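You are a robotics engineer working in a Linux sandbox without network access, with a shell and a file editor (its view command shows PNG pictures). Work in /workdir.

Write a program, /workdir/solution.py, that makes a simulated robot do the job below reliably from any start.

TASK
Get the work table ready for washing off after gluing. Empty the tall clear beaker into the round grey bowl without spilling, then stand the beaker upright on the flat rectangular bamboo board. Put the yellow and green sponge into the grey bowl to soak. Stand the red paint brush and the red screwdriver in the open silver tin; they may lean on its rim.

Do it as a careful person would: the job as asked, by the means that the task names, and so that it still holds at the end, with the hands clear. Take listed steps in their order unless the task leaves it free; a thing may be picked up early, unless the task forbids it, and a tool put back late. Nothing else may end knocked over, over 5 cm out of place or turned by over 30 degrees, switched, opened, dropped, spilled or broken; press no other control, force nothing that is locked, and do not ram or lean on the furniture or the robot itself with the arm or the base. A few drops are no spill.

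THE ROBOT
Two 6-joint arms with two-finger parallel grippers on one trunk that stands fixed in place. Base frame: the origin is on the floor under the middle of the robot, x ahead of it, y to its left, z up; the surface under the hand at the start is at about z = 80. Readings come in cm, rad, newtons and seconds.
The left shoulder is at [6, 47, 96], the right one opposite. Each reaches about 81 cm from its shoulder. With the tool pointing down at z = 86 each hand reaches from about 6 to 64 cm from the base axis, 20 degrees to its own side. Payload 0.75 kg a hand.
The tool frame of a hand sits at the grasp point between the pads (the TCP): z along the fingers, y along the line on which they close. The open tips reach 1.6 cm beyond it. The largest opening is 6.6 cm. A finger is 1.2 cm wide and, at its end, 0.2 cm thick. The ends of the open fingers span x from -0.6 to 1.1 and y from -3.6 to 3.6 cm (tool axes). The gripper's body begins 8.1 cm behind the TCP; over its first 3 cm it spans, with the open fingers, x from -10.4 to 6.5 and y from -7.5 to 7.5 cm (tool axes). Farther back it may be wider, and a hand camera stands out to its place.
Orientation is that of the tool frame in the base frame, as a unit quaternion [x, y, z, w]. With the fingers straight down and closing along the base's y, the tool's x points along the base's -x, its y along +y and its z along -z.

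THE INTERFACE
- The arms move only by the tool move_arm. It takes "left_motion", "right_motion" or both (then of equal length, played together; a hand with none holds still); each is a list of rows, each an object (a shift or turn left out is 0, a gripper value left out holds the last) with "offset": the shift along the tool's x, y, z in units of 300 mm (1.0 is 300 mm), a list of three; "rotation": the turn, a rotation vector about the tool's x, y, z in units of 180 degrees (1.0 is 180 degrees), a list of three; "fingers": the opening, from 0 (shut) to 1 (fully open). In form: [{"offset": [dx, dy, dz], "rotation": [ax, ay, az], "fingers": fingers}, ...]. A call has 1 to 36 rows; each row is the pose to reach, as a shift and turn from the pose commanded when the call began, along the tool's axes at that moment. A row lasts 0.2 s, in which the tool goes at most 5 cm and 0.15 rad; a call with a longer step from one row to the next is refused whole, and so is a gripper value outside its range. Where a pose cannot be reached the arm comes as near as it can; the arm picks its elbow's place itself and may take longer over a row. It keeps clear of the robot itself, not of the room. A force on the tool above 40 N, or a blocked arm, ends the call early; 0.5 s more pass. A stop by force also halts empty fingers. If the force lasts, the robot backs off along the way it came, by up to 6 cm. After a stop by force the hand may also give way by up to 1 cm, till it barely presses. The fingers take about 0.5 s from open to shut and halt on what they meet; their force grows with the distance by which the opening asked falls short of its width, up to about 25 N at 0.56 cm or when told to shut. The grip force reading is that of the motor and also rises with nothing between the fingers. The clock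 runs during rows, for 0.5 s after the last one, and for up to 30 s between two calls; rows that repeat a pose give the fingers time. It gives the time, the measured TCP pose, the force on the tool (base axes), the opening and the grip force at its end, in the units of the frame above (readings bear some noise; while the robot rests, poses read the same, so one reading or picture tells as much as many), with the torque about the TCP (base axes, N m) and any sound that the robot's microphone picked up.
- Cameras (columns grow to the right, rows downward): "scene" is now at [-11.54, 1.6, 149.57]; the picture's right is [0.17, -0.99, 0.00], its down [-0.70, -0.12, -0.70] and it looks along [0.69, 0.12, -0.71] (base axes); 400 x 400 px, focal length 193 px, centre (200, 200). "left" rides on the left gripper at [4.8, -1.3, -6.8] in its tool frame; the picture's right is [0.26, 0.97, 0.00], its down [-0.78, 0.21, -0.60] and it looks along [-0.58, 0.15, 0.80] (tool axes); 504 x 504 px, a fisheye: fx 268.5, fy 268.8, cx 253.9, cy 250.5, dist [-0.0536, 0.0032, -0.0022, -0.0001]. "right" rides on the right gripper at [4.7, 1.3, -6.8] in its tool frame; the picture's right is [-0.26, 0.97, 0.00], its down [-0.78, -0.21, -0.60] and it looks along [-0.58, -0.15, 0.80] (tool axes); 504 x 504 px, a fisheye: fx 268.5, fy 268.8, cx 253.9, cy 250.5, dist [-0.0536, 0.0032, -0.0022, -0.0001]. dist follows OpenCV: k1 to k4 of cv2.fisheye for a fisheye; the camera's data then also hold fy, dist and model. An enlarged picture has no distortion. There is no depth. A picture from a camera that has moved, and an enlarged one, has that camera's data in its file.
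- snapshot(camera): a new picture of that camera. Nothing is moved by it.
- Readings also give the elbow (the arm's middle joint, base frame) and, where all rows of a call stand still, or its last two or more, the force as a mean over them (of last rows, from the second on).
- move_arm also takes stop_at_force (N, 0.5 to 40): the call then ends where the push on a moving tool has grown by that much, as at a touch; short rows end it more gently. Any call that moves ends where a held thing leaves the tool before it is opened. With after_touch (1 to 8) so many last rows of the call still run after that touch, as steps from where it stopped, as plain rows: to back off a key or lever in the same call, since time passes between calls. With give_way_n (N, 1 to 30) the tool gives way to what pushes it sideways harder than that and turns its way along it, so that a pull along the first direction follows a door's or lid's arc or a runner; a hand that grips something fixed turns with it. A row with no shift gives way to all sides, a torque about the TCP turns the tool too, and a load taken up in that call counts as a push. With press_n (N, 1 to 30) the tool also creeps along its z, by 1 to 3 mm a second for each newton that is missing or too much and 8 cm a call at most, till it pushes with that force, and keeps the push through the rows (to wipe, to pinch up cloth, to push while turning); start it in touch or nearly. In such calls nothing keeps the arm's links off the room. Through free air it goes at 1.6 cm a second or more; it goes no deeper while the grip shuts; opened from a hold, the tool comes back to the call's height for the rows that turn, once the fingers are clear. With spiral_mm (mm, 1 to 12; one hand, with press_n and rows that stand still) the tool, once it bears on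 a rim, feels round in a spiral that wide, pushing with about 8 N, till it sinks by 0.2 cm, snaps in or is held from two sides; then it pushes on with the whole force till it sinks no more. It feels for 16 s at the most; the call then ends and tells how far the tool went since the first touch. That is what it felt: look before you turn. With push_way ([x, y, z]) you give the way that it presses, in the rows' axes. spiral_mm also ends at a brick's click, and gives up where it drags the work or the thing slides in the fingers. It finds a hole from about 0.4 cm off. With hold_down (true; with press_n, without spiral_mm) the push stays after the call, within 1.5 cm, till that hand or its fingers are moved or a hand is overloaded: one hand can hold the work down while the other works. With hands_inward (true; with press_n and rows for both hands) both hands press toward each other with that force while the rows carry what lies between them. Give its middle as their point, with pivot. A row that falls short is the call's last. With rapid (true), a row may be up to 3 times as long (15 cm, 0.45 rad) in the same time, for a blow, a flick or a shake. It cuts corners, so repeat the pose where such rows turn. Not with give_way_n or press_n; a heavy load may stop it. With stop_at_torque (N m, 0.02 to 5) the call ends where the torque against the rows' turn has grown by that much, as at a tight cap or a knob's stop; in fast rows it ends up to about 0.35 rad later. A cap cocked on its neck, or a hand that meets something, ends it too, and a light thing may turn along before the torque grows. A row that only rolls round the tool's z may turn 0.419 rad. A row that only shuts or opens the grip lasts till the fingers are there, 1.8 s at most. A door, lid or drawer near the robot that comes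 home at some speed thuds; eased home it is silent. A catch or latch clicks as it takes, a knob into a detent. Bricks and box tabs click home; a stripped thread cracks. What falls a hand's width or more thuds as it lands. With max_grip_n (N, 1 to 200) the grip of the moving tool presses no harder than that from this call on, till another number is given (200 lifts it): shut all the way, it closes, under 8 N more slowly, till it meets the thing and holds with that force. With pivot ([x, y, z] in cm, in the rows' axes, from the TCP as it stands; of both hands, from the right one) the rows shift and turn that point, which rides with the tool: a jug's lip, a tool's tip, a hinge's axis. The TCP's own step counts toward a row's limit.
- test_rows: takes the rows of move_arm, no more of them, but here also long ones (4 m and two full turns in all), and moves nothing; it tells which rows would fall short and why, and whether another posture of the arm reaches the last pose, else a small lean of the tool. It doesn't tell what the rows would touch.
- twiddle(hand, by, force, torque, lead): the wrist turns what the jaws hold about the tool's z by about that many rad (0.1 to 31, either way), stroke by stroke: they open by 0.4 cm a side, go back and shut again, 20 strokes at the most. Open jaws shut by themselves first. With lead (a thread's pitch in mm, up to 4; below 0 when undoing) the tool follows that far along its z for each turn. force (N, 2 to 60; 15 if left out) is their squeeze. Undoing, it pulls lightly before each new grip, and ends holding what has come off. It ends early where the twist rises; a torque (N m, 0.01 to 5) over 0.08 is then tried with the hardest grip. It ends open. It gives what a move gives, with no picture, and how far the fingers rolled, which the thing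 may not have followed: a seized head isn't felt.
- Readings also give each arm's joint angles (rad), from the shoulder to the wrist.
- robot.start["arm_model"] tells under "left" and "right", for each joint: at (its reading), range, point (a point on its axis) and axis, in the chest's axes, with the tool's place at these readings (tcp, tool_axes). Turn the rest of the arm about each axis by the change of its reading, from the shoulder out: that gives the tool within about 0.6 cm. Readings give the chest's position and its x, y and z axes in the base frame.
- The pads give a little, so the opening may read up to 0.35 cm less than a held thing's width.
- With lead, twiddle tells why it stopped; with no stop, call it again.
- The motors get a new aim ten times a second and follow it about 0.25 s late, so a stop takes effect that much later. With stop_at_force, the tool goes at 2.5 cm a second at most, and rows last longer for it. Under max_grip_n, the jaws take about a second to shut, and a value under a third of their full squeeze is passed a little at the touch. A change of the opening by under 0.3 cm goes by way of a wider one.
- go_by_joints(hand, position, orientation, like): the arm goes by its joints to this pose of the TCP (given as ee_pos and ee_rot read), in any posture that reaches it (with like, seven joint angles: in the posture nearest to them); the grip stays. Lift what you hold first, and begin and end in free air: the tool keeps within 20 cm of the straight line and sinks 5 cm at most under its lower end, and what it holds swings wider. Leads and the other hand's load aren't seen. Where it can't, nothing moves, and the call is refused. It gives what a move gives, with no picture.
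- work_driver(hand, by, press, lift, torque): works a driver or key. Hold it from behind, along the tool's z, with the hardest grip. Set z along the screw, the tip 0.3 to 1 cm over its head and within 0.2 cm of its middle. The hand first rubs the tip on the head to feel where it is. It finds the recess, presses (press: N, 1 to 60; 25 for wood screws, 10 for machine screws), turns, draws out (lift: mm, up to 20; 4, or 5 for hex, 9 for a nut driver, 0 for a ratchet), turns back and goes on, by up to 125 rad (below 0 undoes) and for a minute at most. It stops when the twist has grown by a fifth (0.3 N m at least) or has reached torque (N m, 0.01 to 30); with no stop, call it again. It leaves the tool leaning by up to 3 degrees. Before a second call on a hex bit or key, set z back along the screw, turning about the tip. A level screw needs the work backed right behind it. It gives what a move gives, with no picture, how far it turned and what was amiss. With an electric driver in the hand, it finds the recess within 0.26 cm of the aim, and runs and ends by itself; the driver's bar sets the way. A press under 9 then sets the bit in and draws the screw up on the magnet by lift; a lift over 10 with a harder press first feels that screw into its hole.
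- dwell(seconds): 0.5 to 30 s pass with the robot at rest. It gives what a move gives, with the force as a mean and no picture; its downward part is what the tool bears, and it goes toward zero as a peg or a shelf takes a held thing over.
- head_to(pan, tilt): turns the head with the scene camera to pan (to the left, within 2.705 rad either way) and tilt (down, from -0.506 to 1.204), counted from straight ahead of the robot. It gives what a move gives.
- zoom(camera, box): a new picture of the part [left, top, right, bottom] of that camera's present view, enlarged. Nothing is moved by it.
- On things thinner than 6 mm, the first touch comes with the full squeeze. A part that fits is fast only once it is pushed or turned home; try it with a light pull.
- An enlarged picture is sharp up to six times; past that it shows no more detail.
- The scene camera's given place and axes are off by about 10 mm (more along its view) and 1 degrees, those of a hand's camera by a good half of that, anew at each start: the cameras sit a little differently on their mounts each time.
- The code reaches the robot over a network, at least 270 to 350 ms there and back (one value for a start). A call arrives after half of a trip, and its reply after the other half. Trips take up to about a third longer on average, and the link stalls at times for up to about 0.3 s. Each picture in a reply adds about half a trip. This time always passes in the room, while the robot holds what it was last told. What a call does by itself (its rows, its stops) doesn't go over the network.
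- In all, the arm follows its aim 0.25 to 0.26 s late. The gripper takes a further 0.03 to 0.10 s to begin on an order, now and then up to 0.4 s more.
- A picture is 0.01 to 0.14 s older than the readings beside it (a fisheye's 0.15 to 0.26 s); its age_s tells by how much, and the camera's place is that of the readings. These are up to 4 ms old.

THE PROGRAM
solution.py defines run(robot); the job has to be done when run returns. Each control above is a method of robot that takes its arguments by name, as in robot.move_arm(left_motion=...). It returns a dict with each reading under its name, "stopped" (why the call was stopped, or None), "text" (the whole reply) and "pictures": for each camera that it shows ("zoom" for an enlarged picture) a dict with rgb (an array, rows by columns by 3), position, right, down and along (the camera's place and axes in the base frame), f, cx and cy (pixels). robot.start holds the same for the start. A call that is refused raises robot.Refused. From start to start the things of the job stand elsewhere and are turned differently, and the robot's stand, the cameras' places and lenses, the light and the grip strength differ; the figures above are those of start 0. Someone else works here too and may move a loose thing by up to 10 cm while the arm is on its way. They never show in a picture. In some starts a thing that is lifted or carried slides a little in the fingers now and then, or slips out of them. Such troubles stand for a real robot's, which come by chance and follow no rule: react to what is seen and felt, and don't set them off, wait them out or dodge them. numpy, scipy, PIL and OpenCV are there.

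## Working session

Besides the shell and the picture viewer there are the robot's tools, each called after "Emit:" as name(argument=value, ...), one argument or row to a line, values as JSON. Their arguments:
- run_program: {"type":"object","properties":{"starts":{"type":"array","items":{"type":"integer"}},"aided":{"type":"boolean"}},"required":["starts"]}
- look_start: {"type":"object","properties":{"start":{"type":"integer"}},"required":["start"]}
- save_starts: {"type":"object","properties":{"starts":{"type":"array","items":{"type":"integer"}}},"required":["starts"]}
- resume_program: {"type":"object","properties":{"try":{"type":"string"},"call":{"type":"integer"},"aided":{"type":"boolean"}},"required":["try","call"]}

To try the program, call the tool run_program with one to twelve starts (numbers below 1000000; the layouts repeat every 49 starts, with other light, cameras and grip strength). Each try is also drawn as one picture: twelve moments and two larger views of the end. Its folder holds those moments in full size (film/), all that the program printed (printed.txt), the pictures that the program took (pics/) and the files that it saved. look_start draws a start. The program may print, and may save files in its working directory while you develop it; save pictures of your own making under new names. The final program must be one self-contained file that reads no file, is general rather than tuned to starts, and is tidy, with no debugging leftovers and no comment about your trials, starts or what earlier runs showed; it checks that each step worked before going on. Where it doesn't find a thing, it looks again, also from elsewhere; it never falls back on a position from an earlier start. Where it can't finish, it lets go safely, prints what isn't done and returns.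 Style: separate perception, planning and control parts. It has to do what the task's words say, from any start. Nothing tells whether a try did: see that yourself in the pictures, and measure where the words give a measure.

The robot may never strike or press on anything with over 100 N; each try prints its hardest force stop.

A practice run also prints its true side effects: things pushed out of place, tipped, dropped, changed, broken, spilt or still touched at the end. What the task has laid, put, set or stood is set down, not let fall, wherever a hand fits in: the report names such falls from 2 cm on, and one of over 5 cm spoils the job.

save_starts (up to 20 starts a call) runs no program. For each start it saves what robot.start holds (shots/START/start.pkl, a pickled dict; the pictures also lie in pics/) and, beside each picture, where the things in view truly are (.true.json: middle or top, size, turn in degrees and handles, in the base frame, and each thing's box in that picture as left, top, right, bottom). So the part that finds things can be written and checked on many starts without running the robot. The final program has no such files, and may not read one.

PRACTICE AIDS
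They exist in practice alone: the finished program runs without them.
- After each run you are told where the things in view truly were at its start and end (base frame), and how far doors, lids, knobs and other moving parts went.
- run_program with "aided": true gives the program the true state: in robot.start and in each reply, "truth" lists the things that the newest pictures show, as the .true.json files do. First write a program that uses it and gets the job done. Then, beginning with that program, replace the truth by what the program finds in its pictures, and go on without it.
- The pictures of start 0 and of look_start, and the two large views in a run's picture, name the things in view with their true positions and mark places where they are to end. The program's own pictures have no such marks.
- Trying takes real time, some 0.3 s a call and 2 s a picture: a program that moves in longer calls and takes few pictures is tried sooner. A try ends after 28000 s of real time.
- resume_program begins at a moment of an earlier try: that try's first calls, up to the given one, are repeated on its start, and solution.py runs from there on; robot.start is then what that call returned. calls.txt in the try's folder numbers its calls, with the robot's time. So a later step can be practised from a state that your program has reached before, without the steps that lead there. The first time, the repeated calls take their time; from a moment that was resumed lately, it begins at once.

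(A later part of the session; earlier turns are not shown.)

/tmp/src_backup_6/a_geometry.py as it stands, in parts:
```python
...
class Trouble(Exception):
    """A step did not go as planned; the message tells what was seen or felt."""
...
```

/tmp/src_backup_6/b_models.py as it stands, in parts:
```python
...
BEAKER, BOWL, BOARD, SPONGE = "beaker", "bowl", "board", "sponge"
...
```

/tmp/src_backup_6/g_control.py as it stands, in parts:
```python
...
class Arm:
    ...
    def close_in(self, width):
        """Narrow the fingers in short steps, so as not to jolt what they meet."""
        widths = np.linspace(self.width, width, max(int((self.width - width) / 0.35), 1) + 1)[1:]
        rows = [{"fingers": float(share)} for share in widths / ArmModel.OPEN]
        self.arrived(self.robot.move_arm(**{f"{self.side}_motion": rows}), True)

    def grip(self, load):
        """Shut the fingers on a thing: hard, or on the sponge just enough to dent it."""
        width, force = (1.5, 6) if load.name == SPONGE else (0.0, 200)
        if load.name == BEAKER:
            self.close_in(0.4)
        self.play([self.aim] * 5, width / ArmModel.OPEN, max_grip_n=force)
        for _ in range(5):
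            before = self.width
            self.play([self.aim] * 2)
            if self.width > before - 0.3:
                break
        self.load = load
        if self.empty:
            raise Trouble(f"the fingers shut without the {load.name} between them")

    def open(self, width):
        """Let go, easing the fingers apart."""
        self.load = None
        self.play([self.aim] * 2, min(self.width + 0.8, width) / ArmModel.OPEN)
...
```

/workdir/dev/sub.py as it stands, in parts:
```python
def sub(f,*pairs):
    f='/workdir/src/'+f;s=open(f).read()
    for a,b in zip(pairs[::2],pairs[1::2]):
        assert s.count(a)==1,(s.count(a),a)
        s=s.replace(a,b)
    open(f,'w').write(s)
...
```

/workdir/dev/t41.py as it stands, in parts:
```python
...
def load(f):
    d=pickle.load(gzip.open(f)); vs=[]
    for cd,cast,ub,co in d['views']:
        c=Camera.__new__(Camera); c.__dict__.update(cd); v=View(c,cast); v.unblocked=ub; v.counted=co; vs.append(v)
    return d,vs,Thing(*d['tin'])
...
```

```bash
cd /workdir/dev && python3 - <<'EOF'
from sub import *
sub('g_control.py','''        """Narrow the fingers in short steps, so as not to jolt what they meet."""''','''        """Narrow the fingers in short steps, so that the first to meet a thing does not jolt it."""''',
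'self.close_in(0.4)','self.close_in(1.4)',
'''            raise Trouble(f"the fingers shut without the {load.name} between them")
''','''            raise Trouble(f"the fingers shut without the {load.name} between them")
        if self.squeeze < force / 20:
            self.load = None
            raise Trouble(f"the fingers squeeze the {load.name} with only {self.squeeze:.0f} N")
''')
EOF
cd ..; cat src/c_camera.py src/d_find.py
```

```text
# ======================================================================================
# Perception: cameras
# ======================================================================================

class Camera:
    """A picture with its camera; `fix` is a correction (shift, turn) in the camera's own axes."""

    def __init__(self, picture, fix=None):
        self.picture = picture
        self.rgb = picture["rgb"]
        self.eye = np.array(picture["position"], float)
        axes = np.column_stack([picture["right"], picture["down"], picture["along"]])
        self.axes = turn_of(vector_of(axes))
        if fix is not None:
            self.eye = self.eye + self.axes @ fix[:3]
            self.axes = self.axes @ turn_of(fix[3:])
        self.focal = np.array([picture["f"], picture.get("fy", picture["f"])])
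        self.centre = np.array([picture["cx"], picture["cy"]]) - 0.5
        self.fisheye = picture.get("dist")

    def project(self, points):
        local = (np.asarray(points, float) - self.eye) @ self.axes
        if self.fisheye is None:
            return local[..., :2] / np.maximum(local[..., 2:], 1e-3) * self.focal + self.centre
        radius = np.linalg.norm(local[..., :2], axis=-1, keepdims=True) + 1e-9
        angle = np.arctan2(radius, local[..., 2:])
        bent = angle * np.polyval([*self.fisheye[::-1], 1.0], angle ** 2)
        return local[..., :2] / radius * bent * self.focal + self.centre

    def shows(self, pixels, margin=0.0):
        last = np.array(self.rgb.shape[1::-1]) - 1
        return ((pixels >= margin) & (pixels <= last - margin)).all(-1)

    def across(self, points, tangents):
        """Pixels of an outline, and its directions along and across in the picture."""
        pixels = self.project(points)
        along = unit(self.project(points + 0.01 * tangents) - pixels)
        return pixels, along, along[:, ::-1] * [1, -1]


def sample(image, pixels):
    pixels = np.asarray(pixels, np.float32)
    if pixels.ndim == 2:
        return sample(image, pixels[None])[0]
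    return cv2.remap(image, pixels[..., 0], pixels[..., 1], cv2.INTER_LINEAR)


def blurred(image, sigma):
    return cv2.GaussianBlur(np.asarray(image, np.float32), (0, 0), sigma)


def ramp(value, low, high):
    return np.clip((value - low) / (high - low), 0, 1)


def paint(canvas, pixels, value):
    hull = cv2.convexHull(np.round(np.clip(pixels, -4000, 4000) * 16).astype(np.int32))
    cv2.fillConvexPoly(canvas, hull, value, cv2.LINE_8, 4)


def line_outline(*ends, count=12):
    """Points and tangents along straight edges, each given by its two ends."""
    steps = np.linspace(0.08, 0.92, count)[:, None]
    ends = np.array(ends, float)
    return (np.vstack([a + (b - a) * steps for a, b in ends]),
            np.repeat(unit(ends[:, 1] - ends[:, 0]), count, axis=0))


def find_edges(camera, image, outline, reach):
    """Look across an outline for the strongest edge within `reach` pixels.

    In a one-channel image only rising edges count. Gives pixels, normals and strengths.
    """
    pixels, along, normal = camera.across(*outline)
    steps = np.arange(-reach - 1, reach + 1.01, 0.5)
    lines = pixels[:, None] + steps[None, :, None] * normal[:, None]
    profile = sum(sample(image, lines + k * along[:, None]) for k in (-3, -1, 1, 3)) / 4
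    slope = profile[:, 2:] - profile[:, :-2]
    if slope.ndim == 3:
        slope = np.linalg.norm(slope, axis=2)
    steps = steps[1:-1]
    best = np.argmax((slope * np.exp(-0.5 * (steps / reach) ** 2))[:, 1:-1], axis=1) + 1
    before, peak, after = (slope[np.arange(len(best)), best + k] for k in (-1, 0, 1))
    bend = np.minimum(before - 2 * peak + after, -1e-9)
    shift = steps[best] + 0.5 * np.clip(0.5 * (before - after) / bend, -1, 1)
    return pixels + shift[:, None] * normal, normal, peak * camera.shows(pixels, reach + 4)


def mount_outline(side):
    """Edges of the robot's own deck and shoulder plate, dark to bright across each."""
    plate, deck, cable_box = 84.43, 83.3, 88.96
    corners = [(16.24, 42.79, plate), (10.21, 36.76, plate), (1.79, 36.76, plate),
               (-2.95, 41.5, plate), (-11, 41.5, plate)]
    points, tangents = line_outline(*zip(corners[1:], corners),
                                    ((17.855, 44, deck), (17.855, 28, deck)),
                                    ((-11, 42.88, cable_box), (-2, 42.88, cable_box)))
    return (points, tangents) if side == "left" else (points * [1, -1, 1], tangents * [-1, 1, -1])


def calibrate_head(pictures):
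    """The head camera's mounting error, from a picture of each of the robot's shoulder plates."""
    spread = np.array([1, 1, 2, 0.02, 0.02, 0.02])
    views = [(picture, mount_outline(side)) for side, picture in pictures.items()]

    def best_shift(picture, outline):
        down, right = np.gradient(blurred(np.log(picture["rgb"].mean(2) + 10), 2))
        pixels, _, normal = Camera(picture).across(*outline)
        tries = pixels + np.array(list(product(range(-80, 81, 2), repeat=2)))[:, None]
        rise = sample(right, tries) * normal[:, 0] + sample(down, tries) * normal[:, 1]
        return tries[np.clip(rise, -0.005, 0.025).mean(1).argmax()]

    def rough_misfit(fix):
        return np.concatenate([(Camera(picture, fix).project(outline[0]) - pixels).mean(0) / 2
                               for (picture, outline), pixels in zip(views, shifted)] + [fix / spread])

    def misfit(fix):
        gaps = [((Camera(picture, fix).project(outline[0]) - pixels) * normal).sum(1)[strength > 1]
                for (picture, outline), (pixels, normal, strength) in zip(views, edges)]
        return np.concatenate(gaps + [0.2 * fix / spread])

    shifted = [best_shift(*view) for view in views]
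    fix = least_squares(rough_misfit, np.zeros(6), x_scale=spread).x
    for reach in (8, 4, 2):
        edges = [find_edges(Camera(picture, fix), blurred(picture["rgb"].mean(2), 0.8), outline, reach)
                 for picture, outline in views]
        fix = least_squares(misfit, fix, x_scale=spread, loss="cauchy", f_scale=reach / 4).x
    if np.sum(np.abs(misfit(fix)) < 0.6) < 80:
        raise Trouble("the head camera does not show the robot's shoulder plates clearly")
    return fix


def calibrate_hand(pictures, tcp, axes):
    """A hand camera's mounting error, and the pixels its open fingers cover.

    The fingers are what stays dark grey in pictures from several places; the last one is from the given pose.
    """
    images = np.array([blurred(picture["rgb"] / np.percentile(picture["rgb"], 95), 0.7) for picture in pictures])
    green = images[..., 1] - images[..., ::2].max(-1)
    light = (images.max(-1) + 3 * np.maximum(green - 0.02, 0)).max(0)
    dark = ramp(light, 0.7, 0.3).astype(np.float32)
    camera, half, reach = Camera(pictures[-1]), 16, 55
    tips, seen = [], []
    for side in (-1, 1):
        wedge = tcp + (np.array([[0.6, 3.3, 1.6], [-0.6, 3.3, 1.6], [1.3, 4.0, -0.5]]) * [1, side, 1]) @ axes.T
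        pixels = camera.project(wedge)
        template = np.zeros((2 * half + 1,) * 2, np.float32)
        paint(template, 2 * (pixels - pixels[0]) + half, 1)
        patch = cv2.getRectSubPix(dark, (2 * (half + reach) + 1,) * 2, pixels[0].tolist())
        patch = ramp(patch, min(float(np.percentile(patch, 65)), 0.7), 0.95)
        misfit, _, best, _ = cv2.minMaxLoc(cv2.matchTemplate(patch, template, cv2.TM_SQDIFF))
        if misfit > 0.05 * template.size:
            return None
        tips.append(wedge[0])
        seen.append(pixels[0] + best - reach)
    spread = np.array([0.5, 0.5, 0.8, 0.01, 0.01, 0.01])
    fit = least_squares(lambda fix: np.append(Camera(pictures[-1], fix).project(tips) - seen, fix / spread),
                        np.zeros(6), x_scale=spread)
    return (fit.x, cv2.dilate(dark, np.ones((5, 5), np.uint8)) > 0.6) if fit.cost < 14 else None


# ======================================================================================
# Perception: things
# ======================================================================================

def colour_cast(images):
    """The colour that the white table has in these pictures, scaled to a mean of 1."""
    pixels = np.vstack([image[::3, ::3].reshape(-1, 3) for image in images]).astype(float)
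    pixels = pixels[pixels.max(1) < 245]
    pixels = pixels[pixels.min(1) > np.percentile(pixels.min(1), 80)]
    return np.median(pixels / pixels.mean(1, keepdims=True), axis=0)


def filled_in(shown, burnt):
    """A colour's map, with those burnt-out pixels counted in that its patches surround."""
    patches = (shown > 0.5).astype(np.uint8)
    for outline in cv2.findContours(patches, cv2.RETR_EXTERNAL, cv2.CHAIN_APPROX_SIMPLE)[0]:
        paint(patches, outline[:, 0], 1)
    return np.maximum(shown, patches * burnt)


def colour_maps(rgb, cast):
    """For each colour of the models, how well every pixel agrees with it (0 to 1)."""
    image = blurred(rgb / cast, 0.7) + 2
    light = image.mean(2) / np.percentile(image.min(2), 90)
    glare = np.mean(rgb.min(2) > 250)               # the more of the picture is burnt out, the paler the rest looks
    r, g, b = np.moveaxis(image, 2, 0)
    red, yellow = (r - g) / (r + g), (g - b) / (g + b)
    blue = blurred((b - r) / (b + r), 1.0)
    cyan = blurred(0.35 * yellow - red, 1.0) * ramp(np.hypot(red, yellow), 0.12, 0.09)
    cyan *= ramp(blurred(rgb[..., 0], 1.0), 252, 248)       # where red is burnt out, white looks cyan
    plain = ramp(np.hypot(red, yellow), 0.16, 0.09)
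    grey = ramp(light, 0.32, 0.4) * ramp(light - 0.17 * glare, 0.84, 0.76)
    reddish = ramp(red + 0.12 * glare * (rgb[..., 0] > 240), 0.16, 0.28) * ramp(yellow, 0.13, 0.08)
    rosy = ramp(blurred(yellow * reddish, 2) / (blurred(reddish, 2) + 1e-3), -0.005, -0.035)
    disc = cv2.getStructuringElement(cv2.MORPH_ELLIPSE, (11, 11))
    ridge = cv2.morphologyEx(light, cv2.MORPH_CLOSE, disc) - cv2.morphologyEx(light, cv2.MORPH_OPEN, disc)
    maps = {
        "red": reddish * (1 - 0.7 * rosy),
        "pink": reddish * (0.3 + 0.7 * rosy),
        "green": ramp(red, -0.05, -0.11) * ramp(yellow, 0.02, 0.06),
        "yellow": ramp(yellow, 0.08, 0.14) * ramp(np.abs(red - 0.015), 0.07, 0.045),
        "bamboo": ramp(yellow, 0.07, 0.12) * ramp(np.abs(red - 0.07), 0.09, 0.065) * ramp(light, 0.3, 0.4),
        "slate": ramp(cyan, 0.008, 0.02) * ramp(blue, 0.02, 0.04) * ramp(light, 0.25, 0.35),
        "water": filled_in(ramp(cyan, 0.011, 0.022) * ramp(light, 0.4, 0.55), rgb[..., 1] > 250),
        "dark": ramp(light, 0.48, 0.36) * ramp(np.hypot(red, yellow), 0.22, 0.14),
        "sodden": ramp(yellow - red, 0.04, 0.08),
        "robot": ramp(light, 0.6, 0.5) * ramp(np.hypot(red, yellow), 0.2, 0.12),
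        "steel": grey * ramp(np.abs(blue + 0.02), 0.07, 0.04) * plain,
        "thin": cv2.dilate(ramp(ridge, 0.07, 0.17) * plain, np.ones((3, 3), np.uint8)),
        "table": ramp(light, 0.55, 0.65) * ramp(np.abs(blue + 0.04), 0.08, 0.06),
        "tint": yellow,
    }
    return {name: values.astype(np.float32) for name, values in maps.items()}


def climb(score, steps, rounds):
    """The changes, one for each step size, that give the best score; by ever shorter strides."""
    best = np.zeros(len(steps))
    straight = np.eye(len(steps))
    slanted = [(a + sign * b) * 0.7 for a, b in combinations(straight, 2) for sign in (1, -1)]
    directions = straight, np.array(slanted)
    top = score(best)
    for scale in 0.5 ** np.arange(rounds):
        for sweep in range(10):
            before = top
            for stride in directions[sweep % 2] * steps * scale:
                for tried in (best + stride, best - stride):
                    value = score(tried)
                    if value > top:
                        best, top = tried, value
                        break
            if top == before and sweep:
                break
    return best


@dataclass
class Sighting:
    thing: Thing
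    match: float                    # how well its outlines and colours agree, where it can be seen
    seen: float                     # the share of it that can be seen

    @property
    def score(self):
        return self.match * self.seen ** 0.3

    @property
    def sure(self):
        return self.seen > 0.35 and self.match > self.thing.model.least_match


def best_of(sightings):
    return max(sightings, key=lambda sighting: sighting.score)


class View:
    """One picture, in which things are found by drawing their models and comparing colours."""

    def __init__(self, camera, cast):
        self.camera = camera
        self.colours = colour_maps(camera.rgb, cast)
        self.unblocked = np.ones(camera.rgb.shape[:2], np.uint8)
        self.counted = self.unblocked

    def pixels_per_cm(self, point):
        ends = self.camera.project([point, point + self.camera.axes[:, 0]])
        return float(np.linalg.norm(ends[1] - ends[0]))

    def block(self, middles, radii):
        """Take what is dark within these balls to be the robot, behind which nothing is seen."""
        robot = np.zeros_like(self.unblocked)
        for middle, radius in zip(middles, radii):
            centre = np.clip(self.camera.project(middle), -4000, 4000).astype(int)
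            cv2.circle(robot, centre.tolist(), int(min(radius * self.pixels_per_cm(middle), 400)), 1, -1)
        robot &= self.colours["robot"] > 0.5
        self.unblocked &= 1 - cv2.dilate(robot, np.ones((3, 3), np.uint8))

    def leave_out(self, things=(), wall_of=None):
        """From now on pay no heed to these things' pixels, nor to the near wall of a vessel."""
        covered = np.zeros_like(self.unblocked)
        if wall_of is not None:
            radius, _, rim = wall_of.half
            paint(covered, self.camera.project(wall_of.skin()), 1)
            paint(covered, self.camera.project(wall_of.place(drum(rim, radius, rim, radius))), 0)
        for thing in things:
            for colour, corners in thing.model.parts:
                if colour or thing.name != BEAKER:
                    paint(covered, self.camera.project(thing.place(corners)), 1)
        self.counted = self.unblocked & (1 - cv2.dilate(covered, np.ones((3, 3), np.uint8)))

    def compare(self, thing):
        parts = [(colour, thing.place(corners)) for colour, corners in thing.model.parts if colour]
        parts.sort(key=lambda part: -np.linalg.norm(part[1].mean(0) - self.camera.eye))
        outlines = [self.camera.project(corners) for _, corners in parts]
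        halo = int(np.clip(1.1 * self.pixels_per_cm(thing.middle), 3, 20))
        low = np.floor(np.vstack(outlines).min(0)).astype(int) - halo
        high = np.ceil(np.vstack(outlines).max(0)).astype(int) + halo
        first, last = np.maximum(low, 0), np.minimum(high, self.counted.shape[::-1])
        if (last <= first).any() or (high - low).max() > 800:
            return Sighting(thing, 0.0, 0.0)
        colours = sorted({colour for colour, _ in parts})
        drawing = np.zeros((high - low)[::-1], np.uint8)
        for (colour, _), outline in zip(parts, outlines):
            paint(drawing, outline - low, colours.index(colour) + 1)
        areas = np.bincount(drawing.ravel(), minlength=len(colours) + 1)
        drawing = drawing[first[1] - low[1]:last[1] - low[1], first[0] - low[0]:last[0] - low[0]]
        window = np.s_[first[1]:last[1], first[0]:last[0]]
        counted, spread = self.counted[window] > 0, np.ones((2 * halo + 1,) * 2, np.uint8)
        totals = np.zeros(3)
        for label, colour in enumerate(colours, 1):
            inside, shown = drawing == label, self.colours[colour][window]
            around = (cv2.dilate(inside.view(np.uint8), spread) > 0) & ~inside & counted
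            spill = shown[around].sum() / (np.count_nonzero(around) + 1) if colour not in ("thin", "steel") else 0
            inside &= counted
            totals += (np.array([shown[inside].sum() * (1 - spill), np.count_nonzero(inside), areas[label]])
                       / np.sqrt(areas[label] + 30))
        return Sighting(thing, totals[0] / (totals[1] + 1e-6), totals[1] / (totals[2] + 1e-6))

    def refine(self, thing, rounds=5):
        """The best sighting near a pose, sliding and turning it on the table."""
        def moved(change):
            return thing.nudged(rot_z(thing.yaw) @ at_height(change, 0), UP * change[2:].sum())

        steps = [0.8, 0.8] + [8 * DEG] * bool(thing.model.period)
        return self.compare(moved(climb(lambda change: self.compare(moved(change)).score, steps, rounds)))

    def either_way_round(self, thing, pivot):
        """Sightings near a pose and, where the thing's ends differ, swung round about a place along it."""
        near = self.refine(thing, 2)
        if thing.model.period <= np.pi:
            return [near]
        return [near, self.refine(near.thing.nudged(2 * pivot * near.thing.axes[:, 0], np.pi * UP), 2)]

    def search(self, name):
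        """The best sighting of a thing anywhere on the table in this picture."""
        model = MODELS[name]
        grid = np.stack(np.meshgrid(np.arange(20.0, 80), np.arange(-70.0, 71), indexing="ij"), -1)
        best = Sighting(None, 0.0, 0.0)
        for roll in model.rolls:
            main = 1 if roll else 0
            colour = model.parts[main][0]
            patch = Thing.lying(name, (0, 0), 0, roll).place(np.vstack([c for k, c in model.parts if k == colour]))
            spot = (patch.min(0) + patch.max(0)) / 2
            pixels = self.camera.project(np.dstack([grid, np.full(grid.shape[:2], spot[2])]))
            shown = sample(blurred(self.colours[colour] * self.counted, 2), pixels)
            size = np.sqrt(np.ptp(patch[:, 0]) * np.ptp(patch[:, 1]))
            blobs = blurred(shown, size / 3) - blurred(shown, size / 1.5)
            peaks = np.argwhere((blobs == cv2.dilate(blobs, np.ones((5, 5), np.uint8))) & (blobs > 0.1))
            for peak in sorted(map(tuple, peaks), key=lambda peak: -blobs[peak])[:4]:
                yaws = np.arange(0, model.period or 0.1, 15 * DEG)
                start = best_of(self.compare(Thing.lying(name, grid[peak] - (rot_z(yaw) @ spot)[:2], yaw, roll))
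                                for yaw in yaws)
                if start.score > 0.25:
                    best = best_of([best, *self.either_way_round(start.thing, spot[0])])
            if best.score > 0.8:
                break
        return self.refine(best.thing) if best.thing else best
```

```bash
cd /workdir; cat src/e_scene.py src/e_z_eyes.py
```

```text
class Things(dict):
    def __missing__(self, name):
        raise Trouble(f"the {name} is out of sight")


@dataclass
class Scene:
    """What is known of the table: the things of the job, and where it is bare or cluttered."""
    things: Things = field(default_factory=Things)
    missed: dict = field(default_factory=dict)      # where things were when they were lost from sight
    doubted: list = field(default_factory=list)     # what was lost from sight but had not moved, once for each time
    stowed: set = field(default_factory=set)        # what has been put in or on its holder
    faint: set = field(default_factory=set)         # what a hand's camera made out, but not the head's
    bare: np.ndarray = None
    clutter: np.ndarray = None

    CORNER = np.array([15.0, -75.0])
    CELLS = np.dstack([*np.mgrid[15:91, -75:76], np.full((76, 151), TABLE)])
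    CLUTTER_HEIGHT = 4.0

    def cell(self, points):
        index = np.clip(np.round(points[..., :2] - self.CORNER).astype(int), 0, np.array(self.bare.shape) - 1)
        return index[..., 0], index[..., 1]

    def floor(self, points):
        return TABLE + self.CLUTTER_HEIGHT * self.clutter[self.cell(points)]

    def bare_spots(self):
        return self.CELLS[::3, ::3][self.bare[::3, ::3]]

    def clear_of_others(self, thing):
        return all(other.distance(thing.skin()).min() > 2 for other in self.things.values() if other.name != thing.name)

    def has_room_for(self, thing):
        return self.bare[self.cell(thing.skin())].all() and self.clear_of_others(thing)

    def contents(self, holder):
        return [self.things[name] for name in sorted(self.stowed) if HOLDER[name] == holder]

    def stow(self, thing):
        self.things[thing.name] = thing
        self.stowed.add(thing.name)

    def over_holder(self, thing):
        holder = self.things.get(HOLDER[thing.name])
        return holder is not None and np.linalg.norm((thing.middle - holder.middle)[:2]) < holder.half[1] + 1

    def supposing(self, thing):
        return replace(self, things={**self.things, thing.name: thing})

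    def without(self, things):
        names = [thing.name for thing in things]
        return replace(self, things={name: thing for name, thing in self.things.items() if name not in names})

    def map_table(self, views):
        bare, clutter = np.zeros((2, *self.CELLS.shape[:2]), bool)
        for view in views:
            view.leave_out(self.things.values())
            pixels = view.camera.project(self.CELLS)
            seen, table = sample(view.counted, pixels) > 0, sample(view.colours["table"], pixels) > 0.5
            bare |= seen & table
            clutter |= seen & ~table
        block = np.ones((3, 3), np.uint8)
        self.bare = cv2.erode(cv2.morphologyEx(bare.view(np.uint8), cv2.MORPH_CLOSE, block), block) > 0
        self.clutter = cv2.dilate(cv2.morphologyEx((clutter & ~bare).view(np.uint8), cv2.MORPH_OPEN, block), block) > 0

    def update(self, views, held, by_hand=False):
        """Find what lies on the table in these views. Gives the names of what has moved or gone."""
        changed = set()
        for name in MODELS:
            old = self.things.get(name)
            if name in self.stowed | {thing.name for thing in held} or (old and (by_hand or name in self.faint)):
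                continue
            for view in views:
                view.leave_out([thing for thing in self.things.values() if thing.name != name] + list(held))
            new = self.follow(old, views) if old else self.find(name, views, 0.7 * by_hand)
            if new is old:
                continue
            changed.add(name)
            if new is None:
                self.missed[name] = self.things.pop(name)
                continue
            self.things[name] = new
            (self.faint.add if by_hand else self.faint.discard)(name)
            if name in self.missed and new.apart_from(self.missed[name]) < 1:
                self.doubted.append(name)
            old = old or self.missed.pop(name, new)
            for rider in self.contents(name):
                self.things[rider.name] = rider.nudged(new.middle - old.middle)
        return changed

    def find(self, name, views, least_seen):
        """The pose of a thing that the views show clearly, or well enough where it was missed; else None."""
        if not views or (name == BEAKER and BOWL not in self.things):       # the bowl can pass for water
            return None
        found = best_of(view.search(name) for view in views)
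        if found.sure and found.seen > least_seen:
            return found.thing
        if name in self.missed:
            back = best_of(view.refine(self.missed[name], 3) for view in views)
            if back.match > 0.45 and back.seen > 0.5 and back.thing.apart_from(self.missed[name]) < 2:
                return back.thing
        return None

    def follow(self, old, views):
        """A thing's pose now: the old one unless the views show that it is elsewhere, or gone (None)."""
        found = best_of(view.search(old.name) for view in views)
        there = max((view.compare(old) for view in views), key=lambda sighting: sighting.seen)
        plain = found.sure and found.seen > 0.6
        gone = there.seen > 0.45 and there.match < (old.model.least_match - 0.15) * 0.6 ** self.doubted.count(old.name)
        doubtful = not found.sure or (there.sure and found.seen < there.seen - 0.15)
        elsewhere = (not doubtful and np.linalg.norm(found.thing.middle - old.middle) < 14
                     and found.thing.apart_from(old) > (0.5 if plain else 1.5) and found.score > there.score + 0.08
                     and (found.match > there.match + 0.08 or there.seen < 0.2))
        if not gone and not elsewhere:
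            return old
        return found.thing if plain else None


class Eyes:
    """Takes the pictures, and turns them into views in which the robot's own arms are masked."""
    TILES = [(49.0, y, TABLE) for y in (45, 15, -15, -45)]

    def __init__(self, robot, arms):
        self.robot = robot
        self.arms = arms
        self.wide = self.fix = self.cast = None
        self.first_pose = {arm.side: (arm.tcp, arm.axes) for arm in arms}
        self.hand_pictures = {arm.side: [robot.start["pictures"][arm.side]] for arm in arms}

    def snapshot(self, camera):
        return self.robot.snapshot(camera=camera)["pictures"][camera]

    def turn_head(self, pan):
        self.robot.head_to(pan=pan, tilt=1.0)
        self.wide = Camera(self.snapshot("scene"))
        self.fix = calibrate_head({arm.side: self.zoom((2, 40 * arm.model.mirror, 83), 0.33) for arm in self.arms})

    def enlarge(self, camera, whole, pixel, half):
        u, v = np.clip(pixel, half, np.array(whole["rgb"].shape[1::-1]) - half).astype(int).tolist()
        return self.robot.zoom(camera=camera, box=[u - half, v - half, u + half, v + half])["pictures"]["zoom"]

    def zoom(self, point, spread):
        return self.enlarge("scene", self.wide.picture, self.wide.project(point), int(spread * self.wide.focal[0]))

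    @staticmethod
    def masked(view, arms):
        for arm in arms:
            middles, radii = arm.model.balls(arm.q, arm.width)
            view.block(middles, 1.25 * radii + 0.7)
        return view

    def head_views(self, points, spread=0.25):
        pictures = [self.zoom(point, spread) for point in points]
        if self.cast is None:
            self.cast = colour_cast([picture["rgb"] for picture in pictures])
        return [self.masked(View(Camera(picture, self.fix), self.cast), self.arms) for picture in pictures]

    def hand_view(self, arm):
        """The view between a hand's fully open fingers, true to their tips; None if these aren't made out."""
        picture = self.snapshot(arm.side)
        self.hand_pictures[arm.side].append(picture)
        found = calibrate_hand(self.hand_pictures[arm.side], arm.tcp, arm.axes)
        if found is None:
            return None
        view = View(Camera(picture, found[0]), colour_cast([picture["rgb"]]))
        view.unblocked[found[1]] = 0
        return view

    def side_views(self, arm, point, landmark):
        """A hand camera's enlarged view of a point near a known thing."""
        mount = self.hand_pictures[arm.side][0]
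        tcp, axes = self.first_pose[arm.side]
        pixel = Camera(mount).project(tcp + axes @ arm.axes.T @ (point - arm.tcp))
        return self.trued(arm, self.enlarge(arm.side, mount, pixel, 115), [landmark])

    def wide_views(self, arm, landmarks):
        """All that a hand's camera sees of the table."""
        return self.trued(arm, self.snapshot(arm.side), landmarks)

    def trued(self, arm, picture, landmarks):
        """The view in a hand camera's picture, turned true by known things; no view if none of them is seen."""
        view = self.masked(View(Camera(picture), colour_cast([picture["rgb"]])), [arm])

        def score(change):
            view.camera = Camera(picture, np.array([0, 0, *change]))
            return sum(view.compare(landmark).score for landmark in landmarks)

        start = max((np.array([0, x, y, 0]) * DEG for x, y in product(np.arange(-9, 10, 1.5), repeat=2)), key=score)
        if score(start + climb(lambda change: score(start + change), [0.8, DEG, DEG, 3 * DEG], 5)) < 0.6:
            return []
        return [self.masked(view, [other for other in self.arms if other is not arm])]


def sight_near(view, thing, shift, turn):
    """The best sighting of a thing free in space, which is likely within `shift` and `turn` of its pose."""
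    spread = np.concatenate([shift, turn])

    def moved(change):
        return thing.nudged(thing.axes @ change[:3], thing.axes @ change[3:])

    def score(change):
        return view.compare(moved(change)).score - 0.004 * np.log1p((change / spread) ** 2).sum()

    return view.compare(moved(climb(score, spread, 5)))


def sideways_error(view, thing):
    """How far a thing is seen to be beside its pose, level and across the line of sight."""
    seen = sight_near(view, thing, [0.8, 0.8, 0.25], np.array([3, 8, 4]) * DEG)
    across = unit(np.cross(UP, thing.middle - view.camera.eye))
    error = np.clip((seen.thing.middle - thing.middle) @ across, -1.2, 1.2)
    return error * across * ramp(seen.score, 0.2, 0.55)


def compare_in(views, thing):
    """One sighting from several views, each counting as far as it shows the thing."""
    sightings = [view.compare(thing) for view in views]
    seen = sum(sighting.seen for sighting in sightings)
    return Sighting(thing, sum(s.match * s.seen for s in sightings) / (seen + 1e-6), seen / len(views))


def sight_held(views, load, tcp, axes):
    """Where a held tool is: the hand is not quite where it reads, and the tool may have slid or swung."""
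    spread = np.array([0.9, 0.9, 0.5, 3 * DEG, 6 * DEG, 4 * DEG])
    limit = spread * [3.5, 3.5, 3.5, 3, 7, 3]

    def moved(change):
        change = np.clip(change, -limit, limit)
        turn = turn_of(change[3:])
        return Thing(load.name, turn @ load.middle + change[:3], turn @ load.axes).in_room(tcp, axes)

    def score(change):
        return compare_in(views, moved(change)).score - 0.008 * np.log1p((change / spread) ** 2).sum()

    starts = [max((np.array([slide, aside, 0, 0, swing * DEG, 0])
                   for slide, swing in product((-1.2, 0, 1.2), range(-36, 37, 6))), key=score)
              for aside in (-1.5, -0.5, 0.5, 1.5)]
    ends = [start + climb(lambda change: score(start + change), spread, 4) for start in starts]
    return compare_in(views, moved(max(ends, key=score)))


def sight_in_tin(views, name, tin):
    """The best sighting of a tool that stands on the tin's floor and leans out through its opening."""
    def standing(toward, back, aside, out, spin):
        foot = at_height(tin.middle + rot_z(toward) @ np.clip([-back, aside, 0], -3.2, 3.2), TABLE + 0.5)
        way = unit(at_height(tin.middle + heading(toward) * np.clip(out, 0, 3), tin.top) - foot)
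        axes = rot_z(bearing(way)) @ rot_y(np.pi / 2 + np.arccos(way[2])) @ rot_x(spin)
        return compare_in(views, Thing(name, foot + way * MODELS[name].size[0] / 2, axes))

    def refined(start):
        return standing(*start + climb(lambda change: standing(*start + change).score, [0.15, 0.8, 0.8, 0.5, 0.4], 3))

    starts = map(np.array, product(np.arange(0, 360, 15) * DEG, (-1, 1, 3), (0,), (1.2, 2.5), (0, np.pi / 2)))
    starts = sorted(starts, key=lambda start: -standing(*start).score)[:4]
    return best_of(map(refined, starts))


def share_of_bowl(view, bowl):
    """How much of the bowl's middle shows the sponge's colours."""
    middle = np.zeros_like(view.unblocked)
    paint(middle, view.camera.project(bowl.place(drum(-0.5, 2, -0.5, 2))), 1)
    middle &= view.unblocked
    return (view.colours["sodden"] * middle).sum() / (np.count_nonzero(middle) + 1)


def paling_by(view, beaker, board):
    """How much paler the board is seen through the empty beaker, if that stands there, than beside it."""
    top, through = np.zeros((2, *view.unblocked.shape), np.uint8)
    paint(top, view.camera.project(board.place(slab(19, 13, 0.95, 0.95, 0.1))), 1)
    paint(through, view.camera.project(beaker.skin()), 1)
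    top &= view.unblocked
    tints = [view.colours["tint"][(top > 0) & (through == inside)] for inside in (1, 0)]
    return 1 - np.median(tints[0]) / np.median(tints[1]) if min(map(len, tints)) > 100 else 0.0
```

```bash
cd /workdir/dev && python3 - <<'EOF'
from sub import *
sub('g_control.py','width, force = (1.5, 6) if load.name == SPONGE else (0.0, 200)','width, force, least = (1.5, 6, 1) if load.name == SPONGE else (0.0, 200, 10)',
'if self.squeeze < force / 20:','if self.squeeze < least:')
EOF
cd ..; ./build.sh
```

```text
1932 solution.py
```

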